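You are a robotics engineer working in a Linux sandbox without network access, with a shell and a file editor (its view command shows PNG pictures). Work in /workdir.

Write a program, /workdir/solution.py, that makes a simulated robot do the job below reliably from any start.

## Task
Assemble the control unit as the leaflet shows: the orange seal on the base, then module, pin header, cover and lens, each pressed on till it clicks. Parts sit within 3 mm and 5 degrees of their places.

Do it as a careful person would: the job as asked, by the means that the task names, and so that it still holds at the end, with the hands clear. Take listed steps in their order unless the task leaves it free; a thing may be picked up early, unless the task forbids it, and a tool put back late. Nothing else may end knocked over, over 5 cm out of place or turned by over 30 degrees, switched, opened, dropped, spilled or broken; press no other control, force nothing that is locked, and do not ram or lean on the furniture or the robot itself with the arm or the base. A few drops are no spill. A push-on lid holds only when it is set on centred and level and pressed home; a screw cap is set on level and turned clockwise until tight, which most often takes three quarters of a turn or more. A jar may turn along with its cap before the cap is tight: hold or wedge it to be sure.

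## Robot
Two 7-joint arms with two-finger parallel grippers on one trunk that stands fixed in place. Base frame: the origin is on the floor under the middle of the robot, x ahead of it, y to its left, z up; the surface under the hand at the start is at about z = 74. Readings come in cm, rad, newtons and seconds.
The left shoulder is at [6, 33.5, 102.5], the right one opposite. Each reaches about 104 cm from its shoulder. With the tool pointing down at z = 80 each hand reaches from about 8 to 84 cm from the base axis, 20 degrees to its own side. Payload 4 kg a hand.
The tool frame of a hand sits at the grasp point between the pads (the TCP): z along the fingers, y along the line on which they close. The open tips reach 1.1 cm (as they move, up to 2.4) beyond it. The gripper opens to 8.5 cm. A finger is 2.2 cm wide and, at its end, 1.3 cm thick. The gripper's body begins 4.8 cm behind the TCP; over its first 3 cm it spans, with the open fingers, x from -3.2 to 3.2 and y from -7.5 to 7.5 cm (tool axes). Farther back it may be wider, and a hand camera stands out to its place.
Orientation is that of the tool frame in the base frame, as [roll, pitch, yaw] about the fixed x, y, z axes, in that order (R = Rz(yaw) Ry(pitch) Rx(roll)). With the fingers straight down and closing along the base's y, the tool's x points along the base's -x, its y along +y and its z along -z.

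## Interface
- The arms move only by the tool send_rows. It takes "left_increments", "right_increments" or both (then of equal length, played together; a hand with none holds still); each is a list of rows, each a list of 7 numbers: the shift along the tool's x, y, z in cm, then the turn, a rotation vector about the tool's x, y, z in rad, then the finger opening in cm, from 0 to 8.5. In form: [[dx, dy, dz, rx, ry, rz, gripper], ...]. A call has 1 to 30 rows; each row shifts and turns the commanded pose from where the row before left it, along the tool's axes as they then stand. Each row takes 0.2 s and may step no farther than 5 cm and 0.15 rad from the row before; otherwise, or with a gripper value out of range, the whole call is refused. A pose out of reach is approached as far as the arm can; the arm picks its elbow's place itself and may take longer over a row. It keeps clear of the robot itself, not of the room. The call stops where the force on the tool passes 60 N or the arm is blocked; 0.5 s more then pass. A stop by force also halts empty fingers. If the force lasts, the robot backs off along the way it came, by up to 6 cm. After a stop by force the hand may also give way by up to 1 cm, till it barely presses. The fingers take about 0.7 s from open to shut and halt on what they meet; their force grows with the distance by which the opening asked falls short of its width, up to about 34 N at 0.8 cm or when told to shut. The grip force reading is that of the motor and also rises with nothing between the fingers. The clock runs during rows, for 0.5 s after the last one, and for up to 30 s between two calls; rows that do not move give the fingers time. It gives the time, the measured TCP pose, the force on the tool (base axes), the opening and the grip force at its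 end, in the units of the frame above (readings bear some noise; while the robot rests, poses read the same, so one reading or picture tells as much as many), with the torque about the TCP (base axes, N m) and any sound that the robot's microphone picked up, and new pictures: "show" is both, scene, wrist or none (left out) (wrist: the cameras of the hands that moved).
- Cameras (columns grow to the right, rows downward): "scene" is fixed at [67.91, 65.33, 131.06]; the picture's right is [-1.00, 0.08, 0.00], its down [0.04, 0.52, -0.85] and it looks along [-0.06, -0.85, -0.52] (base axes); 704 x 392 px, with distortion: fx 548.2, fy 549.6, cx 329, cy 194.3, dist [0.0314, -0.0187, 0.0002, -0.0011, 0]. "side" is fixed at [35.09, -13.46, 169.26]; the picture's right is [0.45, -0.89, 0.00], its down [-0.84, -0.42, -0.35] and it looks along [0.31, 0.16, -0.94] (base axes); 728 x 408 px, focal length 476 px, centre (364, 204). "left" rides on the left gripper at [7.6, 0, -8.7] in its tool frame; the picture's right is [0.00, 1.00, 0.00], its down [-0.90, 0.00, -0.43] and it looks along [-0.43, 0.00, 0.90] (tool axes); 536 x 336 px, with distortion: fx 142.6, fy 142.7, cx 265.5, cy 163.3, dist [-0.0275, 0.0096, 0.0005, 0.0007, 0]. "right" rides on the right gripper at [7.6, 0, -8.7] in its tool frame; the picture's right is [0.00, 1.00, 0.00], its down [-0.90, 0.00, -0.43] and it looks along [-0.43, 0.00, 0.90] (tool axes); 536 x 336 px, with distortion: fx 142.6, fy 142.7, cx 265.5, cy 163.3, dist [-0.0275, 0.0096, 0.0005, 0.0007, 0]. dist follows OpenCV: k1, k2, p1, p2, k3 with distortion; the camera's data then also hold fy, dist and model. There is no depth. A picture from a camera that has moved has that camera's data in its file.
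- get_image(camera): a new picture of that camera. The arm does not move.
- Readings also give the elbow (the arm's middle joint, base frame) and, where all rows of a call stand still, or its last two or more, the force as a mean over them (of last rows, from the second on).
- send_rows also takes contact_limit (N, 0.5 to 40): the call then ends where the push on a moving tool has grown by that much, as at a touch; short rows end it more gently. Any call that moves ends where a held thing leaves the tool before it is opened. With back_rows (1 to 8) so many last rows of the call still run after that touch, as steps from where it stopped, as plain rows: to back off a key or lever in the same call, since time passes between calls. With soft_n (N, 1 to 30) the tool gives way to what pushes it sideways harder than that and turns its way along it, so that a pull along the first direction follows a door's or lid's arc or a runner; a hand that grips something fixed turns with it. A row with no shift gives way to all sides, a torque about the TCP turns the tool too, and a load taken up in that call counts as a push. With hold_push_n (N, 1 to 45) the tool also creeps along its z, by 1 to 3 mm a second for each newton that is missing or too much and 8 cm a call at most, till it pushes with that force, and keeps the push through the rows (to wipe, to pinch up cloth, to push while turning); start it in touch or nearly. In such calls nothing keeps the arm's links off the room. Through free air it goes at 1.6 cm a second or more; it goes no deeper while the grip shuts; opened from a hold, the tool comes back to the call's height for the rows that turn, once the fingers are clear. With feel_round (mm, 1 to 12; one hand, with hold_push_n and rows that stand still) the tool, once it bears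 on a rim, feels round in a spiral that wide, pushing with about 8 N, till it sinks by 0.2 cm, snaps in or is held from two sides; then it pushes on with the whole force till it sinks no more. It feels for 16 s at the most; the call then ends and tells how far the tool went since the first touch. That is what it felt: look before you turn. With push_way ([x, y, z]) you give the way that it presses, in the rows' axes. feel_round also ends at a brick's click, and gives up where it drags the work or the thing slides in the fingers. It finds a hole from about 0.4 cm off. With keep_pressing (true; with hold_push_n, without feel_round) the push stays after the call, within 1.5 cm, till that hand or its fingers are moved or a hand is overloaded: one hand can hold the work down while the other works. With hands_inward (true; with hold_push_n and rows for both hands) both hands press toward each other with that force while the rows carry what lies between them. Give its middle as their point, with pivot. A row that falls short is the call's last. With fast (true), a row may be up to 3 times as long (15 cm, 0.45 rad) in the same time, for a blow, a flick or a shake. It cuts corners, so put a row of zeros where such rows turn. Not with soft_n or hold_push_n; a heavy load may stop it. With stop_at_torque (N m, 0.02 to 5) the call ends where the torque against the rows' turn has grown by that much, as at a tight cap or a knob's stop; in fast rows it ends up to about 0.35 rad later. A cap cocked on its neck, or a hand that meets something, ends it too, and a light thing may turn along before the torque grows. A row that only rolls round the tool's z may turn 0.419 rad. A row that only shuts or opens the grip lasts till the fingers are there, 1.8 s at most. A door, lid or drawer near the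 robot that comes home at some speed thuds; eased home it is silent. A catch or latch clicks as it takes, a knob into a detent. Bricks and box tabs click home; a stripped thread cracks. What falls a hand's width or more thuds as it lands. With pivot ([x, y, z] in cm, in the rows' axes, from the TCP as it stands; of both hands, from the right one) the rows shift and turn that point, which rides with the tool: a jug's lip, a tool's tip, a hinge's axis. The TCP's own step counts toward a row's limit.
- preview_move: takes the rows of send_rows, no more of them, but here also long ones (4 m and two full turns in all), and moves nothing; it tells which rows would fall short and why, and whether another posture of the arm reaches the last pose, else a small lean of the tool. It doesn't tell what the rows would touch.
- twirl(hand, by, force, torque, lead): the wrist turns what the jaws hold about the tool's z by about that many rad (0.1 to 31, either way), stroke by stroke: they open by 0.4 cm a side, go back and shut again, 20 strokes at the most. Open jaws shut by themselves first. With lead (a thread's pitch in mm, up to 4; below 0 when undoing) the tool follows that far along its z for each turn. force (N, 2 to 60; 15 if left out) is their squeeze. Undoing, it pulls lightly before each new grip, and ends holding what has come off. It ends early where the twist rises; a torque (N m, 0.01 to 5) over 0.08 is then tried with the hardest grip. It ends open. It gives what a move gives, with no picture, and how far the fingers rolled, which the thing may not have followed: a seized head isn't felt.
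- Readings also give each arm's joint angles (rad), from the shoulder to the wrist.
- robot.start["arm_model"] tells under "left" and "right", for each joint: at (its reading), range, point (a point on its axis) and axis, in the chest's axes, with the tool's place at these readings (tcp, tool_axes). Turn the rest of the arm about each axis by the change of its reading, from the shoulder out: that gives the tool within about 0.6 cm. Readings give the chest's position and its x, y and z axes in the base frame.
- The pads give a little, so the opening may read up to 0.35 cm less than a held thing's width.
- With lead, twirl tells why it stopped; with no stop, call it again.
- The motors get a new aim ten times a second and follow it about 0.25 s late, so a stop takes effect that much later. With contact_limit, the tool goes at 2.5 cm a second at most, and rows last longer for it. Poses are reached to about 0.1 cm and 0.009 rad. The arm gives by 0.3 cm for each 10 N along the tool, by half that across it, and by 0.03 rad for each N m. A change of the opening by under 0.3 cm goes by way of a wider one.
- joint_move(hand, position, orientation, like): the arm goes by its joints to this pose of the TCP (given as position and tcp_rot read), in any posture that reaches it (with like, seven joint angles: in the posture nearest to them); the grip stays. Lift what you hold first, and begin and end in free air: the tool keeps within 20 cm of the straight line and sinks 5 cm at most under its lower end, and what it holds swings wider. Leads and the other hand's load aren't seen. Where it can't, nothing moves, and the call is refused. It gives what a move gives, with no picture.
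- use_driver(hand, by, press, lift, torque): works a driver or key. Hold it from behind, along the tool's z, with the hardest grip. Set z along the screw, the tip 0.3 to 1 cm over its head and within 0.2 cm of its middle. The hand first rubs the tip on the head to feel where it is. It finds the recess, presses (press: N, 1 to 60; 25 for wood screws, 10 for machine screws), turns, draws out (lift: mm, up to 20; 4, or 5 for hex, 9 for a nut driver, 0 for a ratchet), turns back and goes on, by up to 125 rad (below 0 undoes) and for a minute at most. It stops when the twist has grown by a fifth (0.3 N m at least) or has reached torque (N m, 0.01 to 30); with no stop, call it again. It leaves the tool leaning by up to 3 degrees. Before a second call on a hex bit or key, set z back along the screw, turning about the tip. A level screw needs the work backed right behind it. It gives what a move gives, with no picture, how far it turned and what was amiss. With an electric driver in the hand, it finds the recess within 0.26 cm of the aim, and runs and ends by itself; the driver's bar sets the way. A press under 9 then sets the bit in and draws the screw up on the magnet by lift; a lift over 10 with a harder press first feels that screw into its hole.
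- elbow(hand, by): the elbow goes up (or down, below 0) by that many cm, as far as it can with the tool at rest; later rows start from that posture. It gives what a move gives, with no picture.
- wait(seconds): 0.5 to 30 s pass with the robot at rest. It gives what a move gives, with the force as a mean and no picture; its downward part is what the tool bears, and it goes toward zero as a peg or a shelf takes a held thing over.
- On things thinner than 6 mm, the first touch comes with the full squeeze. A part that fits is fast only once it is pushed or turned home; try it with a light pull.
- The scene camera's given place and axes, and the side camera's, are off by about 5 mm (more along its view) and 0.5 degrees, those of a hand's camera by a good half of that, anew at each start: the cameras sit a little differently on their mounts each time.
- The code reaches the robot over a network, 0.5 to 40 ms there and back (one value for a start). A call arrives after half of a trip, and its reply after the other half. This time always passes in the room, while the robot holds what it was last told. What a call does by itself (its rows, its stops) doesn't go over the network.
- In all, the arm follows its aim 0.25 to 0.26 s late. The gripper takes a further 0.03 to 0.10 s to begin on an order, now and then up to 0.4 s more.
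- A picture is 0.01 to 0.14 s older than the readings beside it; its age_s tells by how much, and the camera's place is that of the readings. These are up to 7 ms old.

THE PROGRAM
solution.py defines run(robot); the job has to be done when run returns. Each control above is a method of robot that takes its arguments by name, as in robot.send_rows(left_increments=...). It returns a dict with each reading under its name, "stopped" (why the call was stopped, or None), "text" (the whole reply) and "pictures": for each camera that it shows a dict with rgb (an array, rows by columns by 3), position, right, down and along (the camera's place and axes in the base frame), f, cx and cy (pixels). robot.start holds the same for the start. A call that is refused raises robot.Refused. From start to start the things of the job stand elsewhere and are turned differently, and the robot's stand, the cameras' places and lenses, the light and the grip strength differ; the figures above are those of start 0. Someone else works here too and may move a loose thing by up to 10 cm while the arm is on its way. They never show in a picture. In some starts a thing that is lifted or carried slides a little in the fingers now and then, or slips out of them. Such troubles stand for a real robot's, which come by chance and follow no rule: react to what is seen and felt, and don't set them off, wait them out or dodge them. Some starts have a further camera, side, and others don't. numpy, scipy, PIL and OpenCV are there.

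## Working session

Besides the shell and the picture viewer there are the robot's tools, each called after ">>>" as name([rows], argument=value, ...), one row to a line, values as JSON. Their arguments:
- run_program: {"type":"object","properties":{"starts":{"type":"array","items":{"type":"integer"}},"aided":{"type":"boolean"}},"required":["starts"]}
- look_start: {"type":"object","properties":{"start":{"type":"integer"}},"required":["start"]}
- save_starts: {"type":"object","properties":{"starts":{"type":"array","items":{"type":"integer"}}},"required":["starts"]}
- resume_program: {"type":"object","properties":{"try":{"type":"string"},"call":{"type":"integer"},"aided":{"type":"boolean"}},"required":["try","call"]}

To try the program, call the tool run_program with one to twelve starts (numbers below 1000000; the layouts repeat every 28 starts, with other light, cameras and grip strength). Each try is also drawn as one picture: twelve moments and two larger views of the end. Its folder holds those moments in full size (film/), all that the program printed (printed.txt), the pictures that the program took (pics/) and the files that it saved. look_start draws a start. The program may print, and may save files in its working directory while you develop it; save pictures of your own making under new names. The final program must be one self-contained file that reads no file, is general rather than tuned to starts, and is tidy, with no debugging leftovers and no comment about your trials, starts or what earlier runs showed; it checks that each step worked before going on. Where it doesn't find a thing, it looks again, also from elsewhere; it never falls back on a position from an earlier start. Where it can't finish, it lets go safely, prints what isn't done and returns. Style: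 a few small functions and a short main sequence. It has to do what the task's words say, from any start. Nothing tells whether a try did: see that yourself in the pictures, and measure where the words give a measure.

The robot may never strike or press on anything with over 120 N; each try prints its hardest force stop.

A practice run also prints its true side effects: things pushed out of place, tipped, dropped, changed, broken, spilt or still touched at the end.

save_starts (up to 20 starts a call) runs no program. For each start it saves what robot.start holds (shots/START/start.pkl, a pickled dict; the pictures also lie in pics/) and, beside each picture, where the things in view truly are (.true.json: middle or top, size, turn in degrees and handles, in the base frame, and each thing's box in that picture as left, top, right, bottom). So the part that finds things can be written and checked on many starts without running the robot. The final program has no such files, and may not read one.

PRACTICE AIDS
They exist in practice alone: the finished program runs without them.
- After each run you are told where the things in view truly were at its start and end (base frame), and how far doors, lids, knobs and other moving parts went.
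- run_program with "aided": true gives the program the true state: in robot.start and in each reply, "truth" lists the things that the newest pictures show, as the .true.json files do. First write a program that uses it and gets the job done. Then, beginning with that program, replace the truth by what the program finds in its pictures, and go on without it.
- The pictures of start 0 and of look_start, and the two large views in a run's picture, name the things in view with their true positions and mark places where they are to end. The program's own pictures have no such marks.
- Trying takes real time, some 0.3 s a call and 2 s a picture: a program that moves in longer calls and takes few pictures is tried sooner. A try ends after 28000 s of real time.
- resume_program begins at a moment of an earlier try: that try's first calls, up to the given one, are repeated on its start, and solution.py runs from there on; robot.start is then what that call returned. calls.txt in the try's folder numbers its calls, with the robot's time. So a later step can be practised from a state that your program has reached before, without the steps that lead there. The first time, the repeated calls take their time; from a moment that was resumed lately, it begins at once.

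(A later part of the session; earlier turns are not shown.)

```bash
cd /workdir && cat src/a_motion.py src/b_models.py
```

```text
"""Assemble the control unit: seal, module, pin header, cover and lens onto the base.

Lengths are in cm, angles in rad, and poses are 4 x 4 matrices in the robot's base frame.
"""
import itertools
from dataclasses import dataclass
from functools import cached_property

import cv2
import numpy as np
from scipy import ndimage
from scipy.spatial.transform import Rotation

# ---------------------------------------------------------------- geometry

UP = np.array([0., 0., 1.])
FINGERS_DOWN = np.diag([1., -1., -1., 1.])


def pose(shift=(0, 0, 0), turn=(0, 0, 0)):
    """A pose from a shift and a rotation vector."""
    matrix = np.eye(4)
    matrix[:3, :3] = Rotation.from_rotvec(turn).as_matrix()
    matrix[:3, 3] = shift
    return matrix


def apply(matrix, points):
    return points @ np.swapaxes(matrix[..., :3, :3], -1, -2) + matrix[..., None, :3, 3]


def between(start, goal):
    """The shift and the rotation vector from one pose to another, in the first one's axes."""
    step = np.linalg.inv(start) @ goal
    return step[:3, 3], Rotation.from_matrix(step[:3, :3]).as_rotvec()


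def excess(value, limit):
    return np.maximum(value - limit, 0)


def raised(matrix, by):
    return pose(by * UP) @ matrix


def tool_pose(point, heading, lean=(0, 0, 0)):
    """Fingers down with the camera toward the heading, then leant by a rotation vector."""
    return pose(point, lean) @ pose(turn=heading * UP) @ FINGERS_DOWN


def heading_of(tool):
    return np.arctan2(tool[..., 1, 0] + tool[..., 0, 1], tool[..., 0, 0] - tool[..., 1, 1])


def lean_of(tool):
    upright = tool_pose((0, 0, 0), heading_of(tool))
    return Rotation.from_matrix(tool[:3, :3] @ upright[:3, :3].T).as_rotvec()


# ---------------------------------------------------------------- the hands

WIDE = 8.5                  # full opening
REACH = 72.8                # from the shoulder to the wrist's centre, with a margin
WRIST = 31.0                # from the wrist's centre to the TCP
MID_ROLL = 0.5              # middle of the last joint's useful range


def fingertip(opening):
    """How far the fingertips reach beyond the TCP."""
    return np.interp(opening, [0, 1, 3, 4, 5.5, 6.5, 7.5, 8.5], [2.39, 2.44, 2.36, 2.25, 2.0, 1.77, 1.46, 1.1])


def hand_outline(closed, opened):
    """Points on the hand, in the tool frame, as its fingers go from one opening to another."""
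    points = [(x, y, z) for x, width, z in ((3.2, 7.5, -4.8), (-3.2, 7.5, -4.8), (3.2, 3.5, -4.8), (-3.2, 3.5, -4.8),
                                            (10.7, 2.5, -8), (10.7, 2.5, -12), (7, 2.5, -8), (-6.2, 2.5, -9),
                                            (9.5, 4.5, -15), (-4.5, 4.5, -30)) for y in (-width, width)]
    for x, side in itertools.product((-1.1, 0, 1.1), (-1, 1)):
        points += [(x, side * (opening / 2 + out), fingertip(opening) - back) for opening, out, back in (
            (closed, .35, 0), (closed, 1.1, 0), (opened, .7, 0), (opened, 1.4, 0), (opened, 1.6, 1.7), (opened, 3.3, 3.5))]
    return np.array(points)


class Hand:
    """One arm. Every move is worked out from the measured pose."""

    def __init__(self, robot, side):
        self.robot, self.side = robot, side
        self.sign = 1 if side == "left" else -1
        self.shoulder = np.array([6, 33.5 * self.sign, 102.5])
        self.home = tool_pose((36, 46 * self.sign, 98), -2.0 * self.sign)
        self.mount = np.eye(4)          # correction of the camera's given pose
        self.grip = WIDE                # the opening asked for
        self.clicks = 0
        self.read(robot.start)

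    def read(self, reply):
        self.reply = reply
        self.tool = pose(reply[f"{self.side}_position"])
        self.tool[:3, :3] = Rotation.from_euler("xyz", reply[f"{self.side}_tcp_rot"]).as_matrix()
        self.opening = reply[f"{self.side}_opening"]
        self.force = np.array(reply[f"{self.side}_ft_force"])
        self.clicks += reply["text"].count("snap")
        self.last_joint = reply[f"{self.side}_joint angles"][6]

    def stretch(self, tool):
        """The vector from the shoulder to the wrist's centre."""
        return tool[..., :3, 3] - WRIST * tool[..., :3, 2] - self.shoulder

    def bearing(self, tool):
        arm = self.stretch(tool)
        return np.arctan2(arm[..., 1], arm[..., 0])

    def roll(self, tool):
        """About the angle of the last joint, which cannot turn through its stop."""
        near = self.last_joint if tool is self.tool else MID_ROLL
        angle = self.sign * (self.bearing(tool) - heading_of(tool))
        return near + (angle - near + np.pi) % (2 * np.pi) - np.pi

    def rows(self, start, goal, step, turn):
        """Rows along a straight line, turning the way that the last joint allows."""
        ends = [np.r_[t[:3, 3], self.bearing(t) - self.sign * self.roll(t), lean_of(t)] for t in (start, goal)]
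        change = ends[1] - ends[0]
        count = 1 + int(max(np.linalg.norm(change[:3]) / step, np.linalg.norm(change[3:]) / turn))
        tools = [tool_pose(v[:3], v[3], v[4:]) for v in np.linspace(*ends, count + 1)]
        return [[*np.concatenate(between(a, b)).tolist(), float(self.grip)] for a, b in itertools.pairwise(tools)]

    def send(self, rows, **options):
        """Play rows; True if they all ran."""
        for first in range(0, len(rows), 30):
            self.read(self.robot.send_rows(**{f"{self.side}_increments": rows[first:first + 30]}, show="none", **options))
            note(self)  # DEV
            if self.reply["stopped"] or "out of reach" in self.reply["text"]:
                return False
        return True

    def move(self, goal, step=4.5, turn=0.13, **options):
        return self.send(self.rows(self.tool, goal, step, turn), **options)

    def settle(self, goal, **options):
        """Take out what the arm's friction leaves of the way to the goal."""
        for _ in range(5):
            shift, turn = between(self.tool, goal)
            if np.abs(shift).max() < .04 and np.abs(turn).max() < .006:
                break
            if not self.move(self.tool @ pose(.8 * shift, .8 * turn), **options):
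                break

    def stay(self, count=1):
        return self.send([[0, 0, 0, 0, 0, 0, float(self.grip)]] * count)

    def set_grip(self, opening):
        self.grip = min(opening, WIDE)
        self.stay(4)

    def reaches(self, waypoints):
        """Whether the arm can pass through all these poses."""
        legs = itertools.pairwise([self.tool, *waypoints])
        rows = [row for start, goal in legs for row in self.rows(start, goal, 25, .7)]
        try:
            return "short" not in self.robot.preview_move(**{f"{self.side}_increments": rows})["text"]
        except self.robot.Refused:
            return False

    def facing(self, point, roll, distance):
        """A pose that points at a point from a distance, leant as far as the reach demands."""
        outward = np.r_[(point - self.shoulder)[:2], 0]
        heading = np.arctan2(outward[1], outward[0]) - self.sign * roll
        axis = np.cross(outward, UP) / np.linalg.norm(outward)
        for lean in np.arange(0, .7, .05):
            tool = tool_pose(point, heading, lean * axis) @ pose((0, 0, -distance - 6 * lean))
            if np.linalg.norm(self.stretch(tool)) < REACH - 1:
                break
        return tool

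    def strain(self, tools):
        """A cost for poses near the arm's limits, infinite beyond them."""
        arm, roll = self.stretch(tools), self.roll(tools)
        length = np.linalg.norm(arm, axis=-1)
        backward = -np.sum(arm[..., :2] * tools[..., :2, 2], axis=-1) / length
        cost = .25 * excess(length, REACH - 2.5) + 3 * excess(np.abs(roll - .4), 2.2) + 10 * excess(backward, .45)
        return np.where((length < REACH) & (roll > -2.25) & (roll < 3.3), cost, np.inf)


# ---------------------------------------------------------------- the parts

BENCH, LIGHT, DARK, ORANGE, GREEN, BLUE, RED = range(7)
COLOURS = np.array([[112, 138, 160], [135, 145, 152], [50, 56, 65], [160, 90, 58],
                    [45, 100, 70], [39, 59, 110], [125, 45, 52]], np.float32)


def box(x0, x1, y1, y0=None):
    y0 = -y1 if y0 is None else y0
    return np.array([[x0, y0], [x1, y0], [x1, y1], [x0, y1]])


def disc(x, radius):
    angles = np.arange(12) * np.pi / 6
    return radius * np.c_[np.cos(angles), np.sin(angles)] + (x, 0)


def solid(colour, z0, z1, outline, holes=(), top=None):
    """The faces of an upright prism in drawing order, each as (colour, z0, z1, contours)."""
    def ring(points, z):
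        return np.c_[points, np.full(len(points), z)]

    def walls(lower, upper):
        lower, upper = ring(lower, z0), ring(upper, z1)
        return [[np.array([lower[i - 1], lower[i], upper[i], upper[i - 1]])] for i in range(len(lower))]

    top = outline if top is None else top
    faces = [[ring(contour, z1) for contour in (top, *holes)]]
    if z1 > z0:
        inside = [wall for hole in holes for wall in walls(hole[::-1], hole[::-1])]
        faces = inside + walls(outline, top) + faces + [[ring(contour, z0) for contour in (outline[::-1], *holes)]]
    return [(colour, z0, z1, contours) for contours in faces]


def marking(colour, z, outline, holes=()):
    return solid(colour, z, z, outline, holes)


def shifted(model, shift):
    return [(colour, z0 + shift[2], z1 + shift[2], [contour + shift for contour in contours])
            for colour, z0, z1, contours in model]


def corners(model):
    return np.concatenate([face[3][0] for face in model])


BASE = [*solid(LIGHT, 0, .46, box(-6.19, 6.19, 2.9)),
        *marking(DARK, .46, disc(-5.31, .31)), *marking(DARK, .46, disc(5.31, .31)),
        *solid(LIGHT, .46, .84, box(-3.86, 3.86, 2.36)), *solid(LIGHT, .84, .96, box(-3.86, 3.86, 2.36)),
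        *solid(DARK, .96, 1.5, box(-3.7, 3.7, 2.2), [box(-.58, .6, 1.18), box(2.23, 3.17, .97)]),
        *marking(LIGHT, 1.5, box(-3.56, 1.17, 1.66), [box(-3.44, 1.05, 1.54)])]
SEAL = solid(ORANGE, 0, .4, box(-4.4, 4.4, 2.9), [box(-3.9, 3.9, 2.4)])
MODULE = [*solid(DARK, 0, .42, box(.7, 1.7, 1.1)), *solid(GREEN, .42, 1.37, box(-2.27, 2.27, 1.57)),
          *solid(DARK, 1.37, 1.5, box(.55, 1.1, .4, -.25)), *solid(GREEN, 1.37, 1.76, box(-1.98, .28, 1.09)),
          *marking(LIGHT, 1.76, box(-1.98, .28, 1.09), [box(-1.83, .13, .94)]),
          *marking(GREEN, 1.76, box(-1.58, -.17, .66, .09)), *marking(GREEN, 1.76, box(-1.08, -.67, -.2, -.7)),
          *solid(LIGHT, 1.37, 1.82, box(1.26, 2.07, 1.08)), *marking(DARK, 1.82, box(1.44, 1.89, .9))]
HEADER = [*solid(DARK, 0, .42, box(-.39, .39, .9)), *solid(BLUE, .42, 2.4, box(-.68, .68, 1.38)),
          *solid(BLUE, 2.4, 2.98, box(-.68, .68, 1.38)), *solid(BLUE, 2.98, 3.56, box(-.57, .57, 1.27)),
          *marking(BLUE, 3.56, box(-.42, .42, 1.13))]
COVER = [*solid(LIGHT, 0, 2.67, box(-4.26, 4.26, 2.76)), *marking(DARK, 2.67, box(1.97, 3.44, 1.43)),
         *marking(LIGHT, 2.67, box(-3.48, .89, -1.75, -2.06)),
         *solid(LIGHT, 2.67, 2.95, disc(-1.52, .79)), *marking(DARK, 2.95, disc(-1.52, .33))]
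LENS = [*solid(RED, 0, .58, disc(0, .29)), *solid(RED, .58, 1.2, disc(0, .66)),
        *solid(RED, 1.2, 1.6, disc(0, .66), top=disc(0, .3))]


@dataclass
class Grip:
    """Two opposite faces of a part by which it can be held."""
    heading: float          # of the faces' length in the part; the fingers close square to it
    width: float
    length: float
    heights: tuple          # lower and upper edge of the faces
    floors: tuple           # (half width, height) of what the fingertips must stay above at the seat
    aside: float = 0        # of the faces' middle from the part's, along the closing line


@dataclass
class Part:
    name: str
    model: list
    symmetry: int = 1       # how many headings look and fit alike
    turns: tuple = ((0, 0, 0),)     # the ways it may lie, the usual one first
    tilt: float = .3        # how far it may lean when it lies the usual way
    seat: tuple = (0, 0, 0)         # its place in the base's frame
    entry: float = 0        # height above the seat at which it first meets the unit
    grips: tuple = ()

    def alike(self, place):
        return np.array([place @ pose(turn=2 * np.pi * k / self.symmetry * UP) for k in range(self.symmetry)])


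QUARTER = np.pi / 2
HOUSING = Part("base", BASE, tilt=.002)
PARTS = (
    Part("seal", SEAL, 2, seat=(0, 0, .46), entry=1.05,
         grips=(Grip(0, 5.8, 8.8, (0, .4), ((1.1, .06),)),
                Grip(0, .5, 5.4, (0, .4), (), 2.65), Grip(QUARTER, .5, 2.4, (0, .4), (), 4.15))),
    Part("module", MODULE, 1, ((0, -.14, 0), (QUARTER, 0, 0), (-QUARTER, 0, 0)), seat=(-1.19, 0, 1.08), entry=.45,
         grips=(Grip(0, 3.2, 4.6, (.42, 1.35), ((1.1, .55),)), Grip(QUARTER, 4.6, 3.2, (.42, 1.35), ((1.1, .55),)))),
    Part("header", HEADER, 2, ((0, 0, 0), (0, QUARTER, 0), (QUARTER, 0, 0)), .02, (2.7, 0, 1.08), .45,
         (Grip(0, 2.8, 1.4, (.42, 3), ((1.1, 1),)), Grip(QUARTER, 1.4, 2.8, (.42, 3), ((1.1, 1.95),)))),
    Part("cover", COVER, 1, seat=(0, 0, .88), entry=3.8, grips=(Grip(0, 5.5, 8.5, (0, 2.67), ((1.1, .6),)),)),
    Part("lens", LENS, 24, ((0, 0, 0), (0, QUARTER, 0)), .02, (-1.53, 0, 3.27), .6,
         (Grip(0, 1.34, .5, (.58, 1.25), ((.42, .66), (1.1, .4))),)))
MODELS = dict(base=BASE, seal=SEAL, module=MODULE, header=HEADER, cover=COVER, lens=LENS)  # DEV
```

```bash
cd /workdir && cat src/c_vision.py src/d_plan.py
```

```text
# ---------------------------------------------------------------- seeing

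SOFT, TRUST, OUTLIER = 0.8, 0.02, 12
MOUNT_DOUBT = np.array([.3, .3, .3, .006, .006, .006])
BENCH_HEIGHT = 74.0         # about; a touch tells more
FINE = 4                    # subpixels per pixel when a part is drawn


def blur(image, sigma):
    return cv2.GaussianBlur(image, (0, 0), sigma)


def classify(rgb):
    """The colour class of each pixel of a balanced picture."""
    red, green, blue = np.moveaxis(blur(rgb, 0.6), -1, 0)
    total = red + green + blue + 1
    warmth, tint = (red - blue) / total, (green - (red + blue) / 2) / total
    return np.select([total < 90, tint > .035, (warmth > -.03) & (tint < -.28 * (warmth + .12) - .005), warmth > .02,
                      (warmth < -.17) & (tint < -.03), total < np.where(warmth < -.1, 190, 240), warmth < -.09],
                     [DARK, GREEN, RED, ORANGE, BLUE, DARK, BENCH], LIGHT)


class View:
    """A pinhole camera with, for each colour, how much each pixel speaks for it (1) or against it (-1)."""

    def __init__(self, given, lens, hand=None):
        self.given, self.lens, self.hand = given, lens, hand
        self.rgb = self.hidden = self.evidence = None

    @property
    def camera(self):
        return self.given @ self.hand.mount if self.hand else self.given

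    def project(self, points):
        local = apply(np.linalg.inv(self.camera), points) @ self.lens.T
        return local[..., :2] / np.maximum(local[..., 2:], 1e-3)

    def sample(self, image, points):
        """The image's values at points in space, NaN where these are out of sight."""
        column, row = np.moveaxis(np.clip(np.rint(self.project(points)), -1, 1e4).astype(int), -1, 0)
        inside = (column >= 0) & (column < image.shape[1]) & (row >= 0) & (row < image.shape[0])
        row, column = row * inside, column * inside
        values = image[row, column].astype(np.float32)
        values[~inside | self.hidden[row, column]] = np.nan
        return values


def behind_gripper(view):
    """The pixels whose rays meet the fingers, the gripper's body or what it holds."""
    camera = np.linalg.inv(view.hand.tool) @ view.camera
    rows, columns = np.indices(view.rgb.shape[:2])
    rays = np.dstack([columns, rows, np.ones_like(rows)]) @ (camera[:3, :3] @ np.linalg.inv(view.lens)).T
    _, y, z = np.moveaxis(camera[:3, 3] + rays * ((1.2 - camera[0, 3]) / np.minimum(rays[..., :1], -1e-6)), -1, 0)
    return (z < -4.3) | ((z < 1.6) & (np.abs(y) > 2.9)) if view.hand.grip == WIDE else z < 5


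def hand_view(hand, picture):
    """The hand camera's picture, undistorted and balanced by the bench's colour."""
    given = pose(picture["position"])
    given[:3, :3] = np.c_[picture["right"], picture["down"], picture["along"]]
    lens = np.array([[picture["f"], 0, picture["cx"]], [0, picture.get("fy", picture["f"]), picture["cy"]], [0, 0, 1]])
    view = View(given, lens, hand)
    view.rgb = np.float32(cv2.undistort(picture["rgb"], lens, np.array(picture.get("dist", np.zeros(5)))))
    view.hidden = behind_gripper(view) | (view.rgb.max(axis=2) == 0)
    middle = np.mgrid[52:78:1., -40:40:1., BENCH_HEIGHT:BENCH_HEIGHT + 1].reshape(3, -1).T
    view.rgb *= COLOURS[BENCH] / np.nanmedian(view.sample(view.rgb, middle), axis=0)
    view.classes = classify(view.rgb)
    view.evidence = np.float32([np.where(view.classes == colour, 1, -1) for colour in range(len(COLOURS))])
    return view


CELL = 0.25
GRID = np.moveaxis(np.mgrid[30:100:CELL, -60:60:CELL, 0:1], 0, -1)[:, :, 0]


def top_view(views, height):
    """The views merged into one from far above, true for things at this height."""
    layers = np.array([view.sample(view.classes, GRID + height * UP) for view in views])
    seen = np.maximum(np.isfinite(layers).sum(axis=0), 1)
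    top = View(tool_pose(GRID[0, 0] + (height + 1e4) * UP, np.pi / 2), np.diag([1e4 / CELL, 1e4 / CELL, 1]))
    top.evidence = np.float32([2 * (layers == colour).sum(axis=0) / seen - 1 for colour in range(len(COLOURS))])
    return top


def distance_to(mask):
    return ndimage.distance_transform_edt(~mask) * CELL


def beyond_bench(bare):
    """Where the bench ends or the leaflet stands, from the cells in which bare bench was seen."""
    labels, _ = ndimage.label(distance_to(bare) > 1)
    rim = np.r_[labels[0], labels[-1], labels[:, 0], labels[:, -1]]
    return distance_to(np.isin(labels, rim) & (distance_to(bare) > 3.5)) < 4.5


class Patch:
    """The piece of a view round a part, in which the part's model is drawn and compared."""

    def __init__(self, view, model, place, margin):
        self.view, self.model = view, model
        pixels = view.project(apply(place, corners(model)))
        size = np.array(view.evidence.shape[:0:-1])
        self.low = np.clip(pixels.min(axis=0) - margin, 0, size - 8).astype(int)
        high = np.clip(pixels.max(axis=0) + margin, self.low + 8, size).astype(int)
        self.box = np.s_[self.low[1]:high[1], self.low[0]:high[0]]
        self.shape = tuple(high - self.low)[::-1]
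        self.colours = np.array([BENCH] + [face[0] for face in model])
        contours = [contour for face in model for contour in face[3]]
        self.points = np.concatenate(contours)
        self.cuts = np.cumsum([len(contour) for contour in contours])[:-1]
        firsts = np.array([face[3][0][:3] for face in model])
        self.origins, self.normals = firsts[:, 0], np.cross(firsts[:, 1] - firsts[:, 0], firsts[:, 2] - firsts[:, 1])

    def draw(self, place, fine=FINE):
        """For each subpixel the number of the face that it shows, 0 for the background."""
        eye = (np.linalg.inv(place) @ self.view.camera)[:3, 3]
        pixels = (self.view.project(apply(place, self.points)) - self.low + .5) * fine - .5
        outlines = iter(np.split(np.rint(np.clip(pixels, -1e4, 1e4) * 16).astype(np.int32), self.cuts))
        polygons = [[next(outlines) for _ in face[3]] for face in self.model]
        facing = np.flatnonzero(np.sum((eye - self.origins) * self.normals, axis=1) > 0)
        image = np.zeros(np.multiply(self.shape, fine), np.uint8)
        for i in sorted(facing, key=lambda i: min(eye[2] - self.model[i][1], self.model[i][2] - eye[2])):
            cv2.fillPoly(image, polygons[i], int(i + 1), shift=4)
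        return image

    def shrink(self, image):
        return cv2.resize(image, self.shape[::-1], interpolation=cv2.INTER_AREA)

    def paint(self, place, palette, background):
        table = np.zeros((1, 256, 4), np.uint8)
        table[0, 1:len(palette)] = np.c_[np.clip(palette[1:], 0, 255), np.full(len(palette) - 1, 255)]
        layer = self.shrink(cv2.LUT(cv2.merge([self.draw(place)] * 4), table)).astype(np.float32)
        return layer[..., :3] + background * (1 - layer[..., 3:] / 255)

    def agreement(self, place, shifts):
        """How well the picture's colours agree with the model's at each shift, and the best there could be."""
        drawn = self.colours[self.draw(place, 2)]
        wanted = {colour: self.shrink(np.float32(drawn == colour)) for colour in set(self.colours[1:])}
        inside = sum(wanted.values())
        wanted[max(wanted, key=lambda colour: wanted[colour].sum())] -= .3 * (cv2.dilate(inside, np.ones((7, 7))) - inside)
        centre = apply(place, self.points).mean(axis=0)
        moves = np.rint(self.view.project(centre + shifts) - self.view.project(centre[None])).astype(int)
        first, size = moves.min(axis=0), np.ptp(moves, axis=0) + self.shape[::-1]
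        crop = np.c_[np.eye(2), -self.low - first]
        total = sum(cv2.matchTemplate(cv2.warpAffine(self.view.evidence[colour], crop, size), template, cv2.TM_CCORR)
                    for colour, template in wanted.items())
        return total[moves[:, 1] - first[1], moves[:, 0] - first[0]], np.abs(list(wanted.values())).sum()

    def appearance(self, place, band, trust):
        """Each face's colour and the background behind the part, as the picture shows them."""
        numbers, rgb = self.draw(place), self.view.rgb[self.box]
        areas = np.bincount(numbers.ravel(), minlength=2)[1:]
        shown = np.union1d(np.flatnonzero(areas) + 1, [1])
        cover = np.array([blur(self.shrink(np.float32(numbers == i)), SOFT) for i in shown])
        alpha = cover.sum(axis=0)[..., None]
        own = cv2.dilate(np.uint8(self.view.classes[self.box] == self.colours[1 + np.argmax(areas)]), np.ones((3, 3)))
        known = np.float32((cv2.dilate(alpha, np.ones((3, 3))) < .1) & (own == 0))[..., None]
        background = np.zeros_like(rgb) + COLOURS[BENCH]
        for sigma in (8, 3, 1.2):
            background = (blur(rgb * known, sigma) + .02 * background) / (blur(known, sigma)[..., None] + .02)
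        background = np.where(known > 0, rgb, background)
        palette = COLOURS[self.colours].copy()
        design = np.array([band(face).ravel() for face in cover])
        rest = band(rgb - background * (1 - alpha)).reshape(-1, 3) - design.T @ palette[shown]
        solver = np.linalg.solve(design @ design.T + trust * np.eye(len(shown)), design).astype(np.float32)
        palette[shown] += solver @ rest
        return palette, background, lambda change: change - design.T @ (solver @ change)

    def equations(self, place, sigma, extra=()):
        """The normal equations for a small step of the part, and the mismatch at this place."""
        def band(image):
            return blur(image, sigma) - blur(image, 2 + 2 * sigma)

        def painted(step):
            return band(blur(self.paint(place @ pose(step[:3], step[3:]), palette, background), SOFT)).reshape(-1, 3)

        palette, background, not_by_colour = self.appearance(place, band, TRUST * sigma ** 3)
        error = band(self.view.rgb[self.box]).reshape(-1, 3) - painted(np.zeros(6))
        radius = np.linalg.norm(self.points, axis=1).max()
        steps = 0.05 * sigma * np.array([1, 1, 1] + [1.5 / radius] * 3)
        slopes = [(painted(step) - painted(-step)) / (2 * step.sum()) for step in np.diag(steps)]
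        for d in extra:  # DEV
            keep = self.points  # DEV
            self.points = keep + .04 * d; hi = painted(np.zeros(6)); self.points = keep - .04 * d; lo = painted(np.zeros(6)); self.points = keep  # DEV
            slopes.append((hi - lo) / .08)  # DEV
        slopes = not_by_colour(np.array(slopes))
        size = np.sum(error ** 2, axis=1) / OUTLIER ** 2
        weighted = (slopes / (1 + size)[:, None]).reshape(len(slopes), -1) / 30 ** 2
        bare = np.sum(band(self.view.rgb[self.box] - blur(background, SOFT)) ** 2, axis=2) / OUTLIER ** 2
        return (weighted @ slopes.reshape(len(slopes), -1).T, weighted @ error.ravel(),
                np.array([np.log1p(size).sum(), np.log1p(bare).sum()]))


def adjoint(matrix):
    """Carries a small step (shift, turn) from the axes of a pose into those of its parent."""
    rotation = matrix[:3, :3]
    return np.block([[rotation, np.cross(matrix[:3, 3], rotation.T).T], [np.zeros((3, 3)), rotation]])


@dataclass
class Belief:
    """Where a part is expected, and the doubt about that as shifts and turns in some frame."""
    place: np.ndarray
    frame: np.ndarray
    doubt: tuple


def refine(model, views, place, belief, blurs, calibrate=False):
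    """Move a model till it matches the views. Gives its place, and the mismatch with and without it.

    With calibrate, the mount of the camera that took the views is corrected as well.
    """
    hand, frame, inverse = views[0].hand, belief.frame, np.linalg.inv
    prior = np.diag(1 / np.square(np.r_[belief.doubt, MOUNT_DOUBT * (1 if calibrate else 1e-4)]))
    patches = [Patch(view, model, place, 12) for view in views]
    for sigma in blurs:
        strayed = between(frame, place @ inverse(belief.place) @ frame) + between(np.eye(4), hand.mount if calibrate else np.eye(4))
        matrix, vector, mismatch = prior, -prior @ np.concatenate(strayed), 0
        for patch in patches:
            square, pull, cost = patch.equations(place, sigma)
            chain = np.c_[adjoint(inverse(place) @ frame), -adjoint(inverse(place) @ patch.view.camera)]
            matrix, vector, mismatch = matrix + chain.T @ square @ chain, vector + chain.T @ pull, mismatch + cost
        step = np.linalg.solve(matrix, vector)
        place = frame @ pose(step[:3], step[3:6]) @ inverse(frame) @ place
        if calibrate:
            hand.mount = hand.mount @ pose(step[6:9], step[9:])
    return place, mismatch


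def best_fit(model, views, starts, calibrate=False):
    """Of several (place, belief), the one that explains most; gives its place and the share explained."""
    fits = [(*refine(model, views, place, belief, (3, 2, 2, 1.3)), belief) for place, belief in starts]
    place, _, belief = max(fits, key=lambda fit: fit[1][1] - fit[1][0])
    place, mismatch = refine(model, views, place, belief, (2, 1.3, 1, 1, 1) if calibrate else (1, 1, 1), calibrate)
    return place, 1 - mismatch[0] / max(mismatch[1], 1)


def search(model, views, places, shifts):
    """Each place at the shift where the colours agree best, as (share that agrees, place), best first."""
    found = []
    for place in places:
        scores, area = map(sum, zip(*(Patch(view, model, place, 4).agreement(place, shifts) for view in views)))
        found.append((scores.max(), scores.max() / max(area, 1), pose(shifts[scores.argmax()]) @ place))
    return [entry[1:] for entry in sorted(found, key=lambda entry: -entry[0])]


def middle_of(model, place):
    points = corners(model)
    return apply(place, (points.min(axis=0) + points.max(axis=0))[None] / 2)[0]


def resting(model, point, turn, headings=np.radians(np.arange(0, 360, 15))):
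    """Poses of a model that lies on a point after a turn, one for each heading."""
    lying = pose(turn=turn)
    foot = np.r_[middle_of(model, lying)[:2], apply(lying, corners(model))[:, 2].min()]
    return [pose(point, heading * UP) @ pose(-foot) @ lying for heading in headings]


# ---------------------------------------------------------------- choosing a grasp

LEANS = np.radians([0, 6, -6, 12, -12, 18, -18, 25, -25, 33, -33, 42, -42, 52, -52, 62, -62, 70, -70])
TALLEST = np.array([0, 3.1, 1.35, 2, 3.1, 4.7, 3])     # what each colour can reach above the bench
CLEAR = 5.3                 # height above the bench at which hands and parts travel
PLAY = 1.3                  # how much wider than the part the fingers come down


@dataclass
class Plan:
    hand: Hand
    grip: Grip
    hold: np.ndarray        # the tool in the part's frame
    pick: np.ndarray        # the tool in the part's frame, as it takes hold
    goal: np.ndarray        # where the part is to go
    direct: bool            # onto the unit, or else to a better place on the bench


def holds(grip):
    """Tool poses in the part's frame, with a cost for each and whether it leaves room at the seat."""
    face = np.stack(np.meshgrid(np.linspace(-.5, .5, 45) * grip.length, 0, np.linspace(*grip.heights, 12)), -1).reshape(-1, 3)
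    reach = max(grip.length / 2 - 1.2, .6)
    found = []
    for lean, along, lift in itertools.product(LEANS, np.linspace(-reach, reach, 7), (0, .3, .7)):
        floors = grip.floors or ((1.1, grip.heights[0] + .06),)
        tip = max(height + min(1.1 * abs(np.sin(lean)), (half + along * np.sign(lean)) * abs(np.tan(lean)) if half < 1 else 9)
                  for half, height in floors)
        pad = tool_pose((along, 0, tip + lift), 0, (0, lean, 0))
        x, _, z = apply(np.linalg.inv(pad), face).T
        touching = face[(np.abs(x) < 1.05) & (z < 0) & (z > -3.7)]
        if len(touching):
            tool = pose(turn=grip.heading * UP) @ pose((0, grip.aside, 0)) @ pad @ pose((0, 0, -fingertip(grip.width)))
            found += [(tool @ pose(turn=flip * UP), len(touching), abs(touching[:, 0].mean()) + grip.aside, lean) for flip in (0, np.pi)]
    tools, area, offset, lean = map(np.array, zip(*found))
    cost = 4 * (1 - area / area.max()) ** 2 + .25 * offset + lean ** 2
    return tools[cost < 4], cost[cost < 4]


def hindrance(bench, points, views):
    """How deep each set of points lies in things; views show where low places are free."""
    height = points[..., 2] - bench.height
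    ceiling = np.full(height.shape, CLEAR - 1.3)
    for view in views:
        ceiling = np.fmin(ceiling, view.sample(TALLEST[view.classes], points))
    depth = np.minimum(excess(ceiling, height), .5) + 20 * excess(-height, 0) + excess(bench.leaflet_height(points), height)
    return depth.sum(axis=-1)


def pose_costs(bench, hand, grip, tools, views):
    """The cost of having the hand at these poses, and of rising from them."""
    outline = hand_outline(grip.width, grip.width + PLAY)
    cost = np.maximum(hand.strain(tools), hand.strain(raised(tools, CLEAR)))
    possible = np.isfinite(cost)
    cost[possible] += hindrance(bench, apply(tools[possible], outline if views else outline[outline[:, 2] < 0]), views)
    return cost


def plans(bench, part, place, views, goals, direct, failed):
    """(cost, plan) for the best ways to bring a part to one of the goals, which are (pose, cost)."""
    found = []
    sways = np.array([pose(turn=(angle, 0, 0)) for angle in (0, .09, -.09, .18, -.18)])
    for hand, grip in itertools.product(bench.hands, part.grips):
        if direct and not grip.floors:
            continue
        tools, cost = holds(grip)
        picks = (part.alike(np.eye(4))[:, None, None] @ tools @ sways[:, None]).reshape(-1, *tools.shape)
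        taking = pose_costs(bench, hand, grip, place @ picks, views)
        taking += np.tile(np.abs(sways[:, 1, 2]) * (6 + 20 * (np.ptp(grip.heights) < .8)), part.symmetry)[:, None]
        for tool in failed:
            taking += 2 * (np.abs(place @ picks - tool).max(axis=(-1, -2)) < .5)
        giving = np.array([pose_costs(bench, hand, grip, goal @ tools, []) + extra for goal, extra in goals])
        total = cost + taking.min(axis=0) + giving.min(axis=0)
        found += [(total[i], Plan(hand, grip, tools[i], picks[taking[:, i].argmin(), i], goals[giving[:, i].argmin()][0], direct))
                  for i in np.argsort(total)[:8] if np.isfinite(total[i])]
    return found
```

```bash
cd /workdir && cat dev/devlib.py dev/c1.py dev/data.py dev/vis.py dev/e4.py dev/lib0.py mont.py tab.py; ls /tmp/*.py
```

```text
# ---- dev only
import pickle
np.set_printoptions(precision=2, suppress=True, linewidth=170)
_LOG = open('log.txt', 'w')
def log(*a): print(*a, file=_LOG, flush=True)
def things(r):
    t = r.get('truth')
    if isinstance(t, dict): t = t.get('things', t)
    return {x['name']: x for x in t} if t else {}
def run(robot):
    L, R = Hand(robot, 'left'), Hand(robot, 'right')
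    D = []; T = things(robot.start)
    def snap(H, tag):
        H.send([[0, 0, 0, 0, 0, 0, float(H.grip)]])
        r = robot.get_image(camera=H.side); p = dict(r['pictures'][H.side]); T.update(things(r))
        p['rgb'] = cv2.imencode('.png', p['rgb'])[1]
        D.append(dict(tag=tag, side=H.side, tool=H.tool.copy(), pic=p, truth=dict(T), q=H.reply[H.side + '_joint angles'], opening=H.opening))
        log(tag, H.side, H.tool[:3, 3], 'roll', np.degrees(H.roll(H.tool)).round(), 'q7', np.degrees(H.reply[H.side + '_joint angles'][6]).round(), 'stretch', np.linalg.norm(H.stretch(H.tool)).round(1), 'lean', np.degrees(np.linalg.norm(lean_of(H.tool))).round())
    def go(H, g, **k):
        if not H.move(g, **k): log('   SHORT', H.side, g[:3, 3], np.degrees(H.roll(g)).round(), H.reply['stopped'], [l for l in H.reply['text'].split('\n') if 'reach' in l])
    for H in (L, R): go(H, H.home)
    for H in (L, R):
        s = H.sign
        for x, y, hd in ((57, 18, -2.9), (62, 29, 1.57), (63, 14, 0)):
            if hd == 1.57: continue
            go(H, tool_pose((x, y * s, 94), hd * s)); snap(H, 'survey')
        go(H, tool_pose((62, 29 * s, 94), 1.3 * s)); snap(H, 'survey')
        go(H, H.home)
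    for H in (L, R):
        c = np.array(T['housing base']['centre'])
        go(H, raised(H.facing(c, 2.6, 7), 3))
        for roll, d in ((2.6, 6.5), (1.3, 10), (0, 6.5), (-1.5, 6.5)):
            go(H, H.facing(c, roll, d)); snap(H, 'housing base')
        for n in ('frame seal', 'driver module', 'pin header', 'housing cover', 'signal lens'):
            c = np.array(T[n]['centre'])
            if (c[1] > 0) != (H is L): continue
            d = max(81.3 - c[2], 5.5)
            rolls = (2.4, 0.6, -1.2) if H.roll(H.tool) > .6 else (-1.2, .6, 2.4)
            go(H, raised(H.tool, 2)); go(H, raised(H.facing(c, rolls[0], d), 2))
            for roll in rolls:
                go(H, H.facing(c, roll, d)); snap(H, n)
        go(H, raised(H.tool, 4)); go(H, H.home)
    pickle.dump(D, open('views.pkl', 'wb'))
import pickle,cv2,glob,numpy as np,re
np.set_printoptions(precision=2,suppress=True,linewidth=170)
def runs(pat='runs/01[0-9]_start*/views.pkl'): return sorted(glob.glob(pat),key=lambda f:int(re.search(r'start(\d+)',f)[1]))
def num(f): return int(re.search(r'start(\d+)',f)[1])
def load(f):
    D=pickle.load(open(f,'rb'))
    for d in D: d['pic']['rgb']=cv2.imdecode(d['pic']['rgb'],1)
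    return D
def px(pic,P):
    q=(np.array(P)-pic['position'])@np.stack([pic['right'],pic['down'],pic['along']],1)
    return q[...,:2]/q[...,2:]*pic['f']+[pic['cx'],pic['cy']]
def crop(d,name,r,s):
    u=px(d['pic'],d['truth'][name]['centre']).astype(int)
    im=cv2.getRectSubPix(d['pic']['rgb'],(2*r,2*r),(float(u[0]),float(u[1])))
    return cv2.resize(im,None,fx=s,fy=s,interpolation=cv2.INTER_CUBIC)
import sys;sys.path.insert(0,'/workdir/dev');sys.path.insert(0,'/workdir')
from data import *
from mont import mont
import time
for _f in ('a_motion','b_models','c_vision'): exec(compile(open(f'/workdir/src/{_f}.py').read(),_f,'exec'))
NAMES={'base':'housing base','seal':'frame seal','module':'driver module','header':'pin header','cover':'housing cover','lens':'signal lens'}
HALF={'base':.74,'seal':.2,'module':.9,'header':1.77,'cover':1.48,'lens':.85}
class FH:
    def __init__(s): s.mount=np.eye(4)
def views(f):
    D=load(f);H={'left':FH(),'right':FH()}
    for d in D:
        h=H[d['side']];h.tool=d['tool'];d['view']=hand_view(h,d['pic'])
    return D,H
def true_pose(n,t):
    T=pose(t['centre'],np.radians(t['yaw'])*UP)
    if n=='module' and t['tilt']==8: T=T@pose(turn=(0,-np.radians(8),0))
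    T=T@pose((0,0,-HALF[n]))
    if t['tilt']==0: T[2,3]=t['foot_top_z'][0]
    return T
def show(patch,place,s=4):
    band=lambda im:blur(im,1)-blur(im,4);pal,bg,_=patch.appearance(place,band,TRUST);im=blur(patch.paint(place,pal,bg),.8)
    o=np.vstack([patch.view.rgb[patch.box],im,128+4*band(patch.view.rgb[patch.box]-im),COLOURS[patch.view.classes[patch.box]]]).clip(0,255).astype(np.uint8)
    return cv2.resize(o,None,fx=s,fy=s,interpolation=cv2.INTER_NEAREST)

FLAT=[2,2,.005,.001,.001,.3]
def calib(D,H):
    out={}
    for side in H:
        ds=[d for d in D if d['tag']=='housing base' and d['side']==side]
        t=ds[-1]['truth']['housing base'];ds=[d for d in ds if d['truth']['housing base']['centre']==t['centre']]
        T=true_pose('base',t)
        if len(ds)<3 or max(np.linalg.norm(d['tool'][:2,3]-T[:2,3]) for d in ds)>12 or np.ptp([np.degrees(d['q'][6]) for d in ds])<100: H[side].ok=False;continue
        H[side].ok=True
        P,c=refine(MODELS['base'],[d['view'] for d in ds],T,FLAT,True,(3,2,1.3,1,1,1,1))
        out[side]=(P,T,c,ds)
    return out

TURNS=dict(base=[(0,0,0)],seal=[(0,0,0)],module=[(0,-.14,0)],header=[(0,0,0),(0,np.pi/2,0),(np.pi/2,0,0)],cover=[(0,0,0)],lens=[(0,0,0),(0,np.pi/2,0)])
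def run(robot):
    R_=Arm(robot,'right');L_=Arm(robot,'left')
    L_.move([40,42,98],down(0.5));R_.move([40,-42,98],down(-0.5))
    def truth(H):
        T=things(robot.get_image(camera='scene'));T.update(things(robot.get_image(camera=H.side)));return T
    f=lambda t:(t['centre'],t['yaw'],t['tilt'],t['foot_top_z'])
    for name,H,w,ax,tz,pre,sx,sz,sym in [('frame seal',L_,5.8,0,0.06,7,0,0.456,2),('driver module',L_,3.2,0,0.5,5,-1.19,1.05,1),('pin header',R_,1.4,1,2.0,3.5,2.7,1.05,2),('housing cover',R_,5.5,0,1.3,7.2,0,0.856,1),('signal lens',R_,1.34,0,0.75,3,-1.54,3.2,0)]:
        sg=1 if H is L_ else -1
        T=truth(H);c=np.array(T[name]['centre']);th=np.radians(T[name]['yaw']);b=np.array(T['housing base']['centre']);tb=np.radians(T['housing base']['yaw'])
        if sym==0: th=tb
        best=None
        for k in range(-6,6):
            for j in range(-6,6):
                a=th+ax*np.pi/2+k*np.pi;e=a+tb-th+j*2*np.pi/max(sym,1)
                cost=max(abs(a-sg*1.7),abs(e-sg*1.7))
                if best is None or cost<best[0]: best=(cost,a,e)
        _,a,e=best
        R=down(a);Re=down(e)
        if name=='driver module':
            tilt=Rz(th)@Ry(np.radians(-T[name]['tilt']))@Rz(-th);R=tilt@R
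            p=c+tilt@np.array([0,0,-0.9+tz+tip(w)])
        else: p=np.array([c[0],c[1],74+tz+tip(w)])
        def swing(p,a0,a1):
            n=int(abs(a1-a0)/1.5)+1;p0=H.cp.copy()
            for i in range(1,n+1): H.move(p0+(np.array(p)-p0)*i/n,down(a0+(a1-a0)*i/n))
        H.grip=pre;swing([*p[:2],83],sg*.5,a);H.move(p+[0,0,1.5],R,step=2);H.settle(p+[0,0,1.5],R);H.move(H.cp-[0,0,1.5],step=.5);H.settle(p,R)
        H.setgrip(w-1.0,5);log(name,'grip',H.opening,H.r[H.side+'_gripper_force'],H.err(p,R),H.f)
        H.move([*p[:2],83.5],R,step=2)
        g=b+Rz(tb)@[sx,0,0];g[2]=74+sz+tz+tip(w)
        swing([*g[:2],83.5],a,e)
        H.move(g+[0,0,3],Re,step=1)
        T=truth(H);log('over',f(T[name]),f(T['housing base']),H.p,g)
        b=np.array(T['housing base']['centre']);tb2=np.radians(T['housing base']['yaw']);Re=Rz(tb2-tb)@Re
        g[:2]=(b+Rz(tb2)@[sx,0,0])[:2]
        H.move(g+[0,0,1.8],Re,step=1);H.settle(g+[0,0,1.8],Re)
        H.send([[0,0,0,0,0,0,H.grip]]*3);f0=H.f.copy()
        for i in range(22):
            H.move(H.cp-[0,0,0.3 if i<4 else 0.1]);s=list(H.extra)
            H.send([[0,0,0,0,0,0,H.grip]]*2)
            if i>6: log('  ',H.p-g,H.f-f0)
            if H.f[2]-f0[2]>10: break
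        T=truth(H);log('pressed',f(T[name]),f(T['housing base']))
        H.move(H.cp+[0,0,0.5]);H.setgrip(w+0.8,4);H.move(H.p+[0,0,7],step=2)
        T=truth(H);log('after',f(T[name]),f(T['housing base']))
        swing([40,42*sg,98],e,sg*.5)
import numpy as np, pickle, cv2, time, os
from scipy.spatial.transform import Rotation as Rot
np.set_printoptions(precision=3, suppress=True, linewidth=160)
LOG=open('log.txt','w')
def log(*a): print(*a,file=LOG,flush=True)
def Rz(a): return Rot.from_euler('z',a).as_matrix()
def Ry(a): return Rot.from_euler('y',a).as_matrix()
def Rx(a): return Rot.from_euler('x',a).as_matrix()
DOWN=np.diag([-1.,1.,-1.])
def down(yaw): return Rz(yaw)@DOWN
def tip(w): return np.interp(w,[0,1,2,3,4,5.5,6.5,7.5,8.5],[2.39,2.44,2.41,2.36,2.25,2.0,1.77,1.46,1.1])
class Arm:
    def __init__(s,robot,side):
        s.robot=robot;s.side=side;s.take(robot.start);s.grip=8.5 if s.opening>8.3 else s.opening
        s.cp,s.cR=s.p.copy(),s.R.copy()
    def take(s,r):
        s.r=r
        s.p=np.array(r[s.side+'_position'],float);s.R=Rot.from_euler('xyz',r[s.side+'_tcp_rot']).as_matrix()
        s.f=np.array(r[s.side+'_ft_force']);s.opening=r[s.side+'_opening'];s.q=np.array(r[s.side+'_joint angles'])
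        s.extra=[l for l in r['text'].split('\n') if not l.startswith(('left_','right_','chest','time_s')) and 'joints allow' not in l]
        return r
    def send(s,rows,**k):
        k.setdefault('show','none')
        r=s.take(s.robot.send_rows(**{s.side+'_increments':[[float(x) for x in r] for r in rows]},**k))
        for row in rows:
            s.cp=s.cp+s.cR@np.array(row[:3]);s.cR=s.cR@Rot.from_rotvec(row[3:6]).as_matrix()
        if r['stopped'] or 'out of reach' in r['text'] or 'hold_push_n' in k or 'soft_n' in k: s.cp,s.cR=s.p.copy(),s.R.copy()
        if s.extra: log('   >',s.extra)
        return r
    def rows(s,p,R,step=4.,turn=.14,grip=None):
        if grip is not None: s.grip=grip
        rv=Rot.from_matrix(s.cR.T@R).as_rotvec();d=np.array(p)-s.cp
        n=int(max(1,np.ceil(np.linalg.norm(d)/step),np.ceil(np.linalg.norm(rv)/turn)))
        out=[];Rc=s.cR
        for i in range(n):
            out.append([*(Rc.T@d/n),*(rv/n),s.grip]);Rc=Rc@Rot.from_rotvec(rv/n).as_matrix()
        return out
    def move(s,p,R=None,step=4.,turn=.14,grip=None,**k):
        R=s.cR if R is None else R
        rows=s.rows(p,R,step,turn,grip)
        while len(rows)>30:
            r=s.send(rows[:30],**{**k,'show':'none'});rows=rows[30:]
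            if r['stopped']: return r
        r=s.send(rows,**k)
        return r
    def settle(s,p,R,tol=0.05,n=5):
        for i in range(n):
            e=np.array(p)-s.p;rv=Rot.from_matrix(R@s.R.T).as_rotvec()
            if np.abs(e).max()<tol and np.abs(rv).max()<0.005: break
            s.move(s.cp+0.8*e,Rot.from_rotvec(0.8*rv).as_matrix()@s.cR)
    def jmove(s,p,R,**k):
        r=s.take(s.robot.joint_move(hand=s.side,position=[float(x) for x in p],orientation=[float(x) for x in Rot.from_matrix(R).as_euler('xyz')],**k))
        s.cp,s.cR=np.array(p,float),R.copy()
        if s.extra: log('   >',s.extra)
        return r
    def setgrip(s,w,n=2):
        s.grip=w;return s.send([[0,0,0,0,0,0,w]]*n)
    def err(s,p,R): return s.p-p,np.degrees(Rot.from_matrix(s.R@R.T).as_rotvec())
def things(r):
    t=r.get('truth')
    if isinstance(t,dict): t=t.get('things',t)
    return {x['name']:x for x in t} if t else {}
def wrap(a,c=0): return (a-c+np.pi)%(2*np.pi)-np.pi+c
import sys
from PIL import Image, ImageDraw
def mont(files,out,cols=2,scale=1.0,labels=None,crop=None):
    ims=[Image.open(f).convert('RGB') if isinstance(f,str) else Image.fromarray(f) for f in files]
    if crop: ims=[i.crop(crop) for i in ims]
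    ims=[i.resize((int(i.width*scale),int(i.height*scale)),Image.LANCZOS) for i in ims]
    w=max(i.width for i in ims);h=max(i.height for i in ims)
    rows=(len(ims)+cols-1)//cols
    M=Image.new('RGB',(w*cols,h*rows))
    for k,i in enumerate(ims):
        if labels: ImageDraw.Draw(i).text((3,3),str(labels[k]),fill=(255,255,0))
        M.paste(i,((k%cols)*w,(k//cols)*h))
    M.save(out)
import json,glob,pickle,sys,os
for s in sorted(int(x) for x in os.listdir('shots')):
    th={}
    for f in glob.glob(f'shots/{s}/pics/*.true.json'):
        for t in json.load(open(f))['things']: th[t['name']]=t
    st=pickle.load(open(f'shots/{s}/start.pkl','rb'))
    print('==',s,list(st['pictures']),st['left_position'],st['right_position'],st['chest position'])
    for n,t in th.items(): print('  ',n.ljust(14),t['centre'],t['size'],t['yaw'],t['tilt'],t['foot_top_z'],{k:v for k,v in t.items() if k not in('name','centre','size','yaw','tilt','foot_top_z','box')})
/tmp/m1.py
/tmp/m2.py
/tmp/t.py
/tmp/t2.py
```

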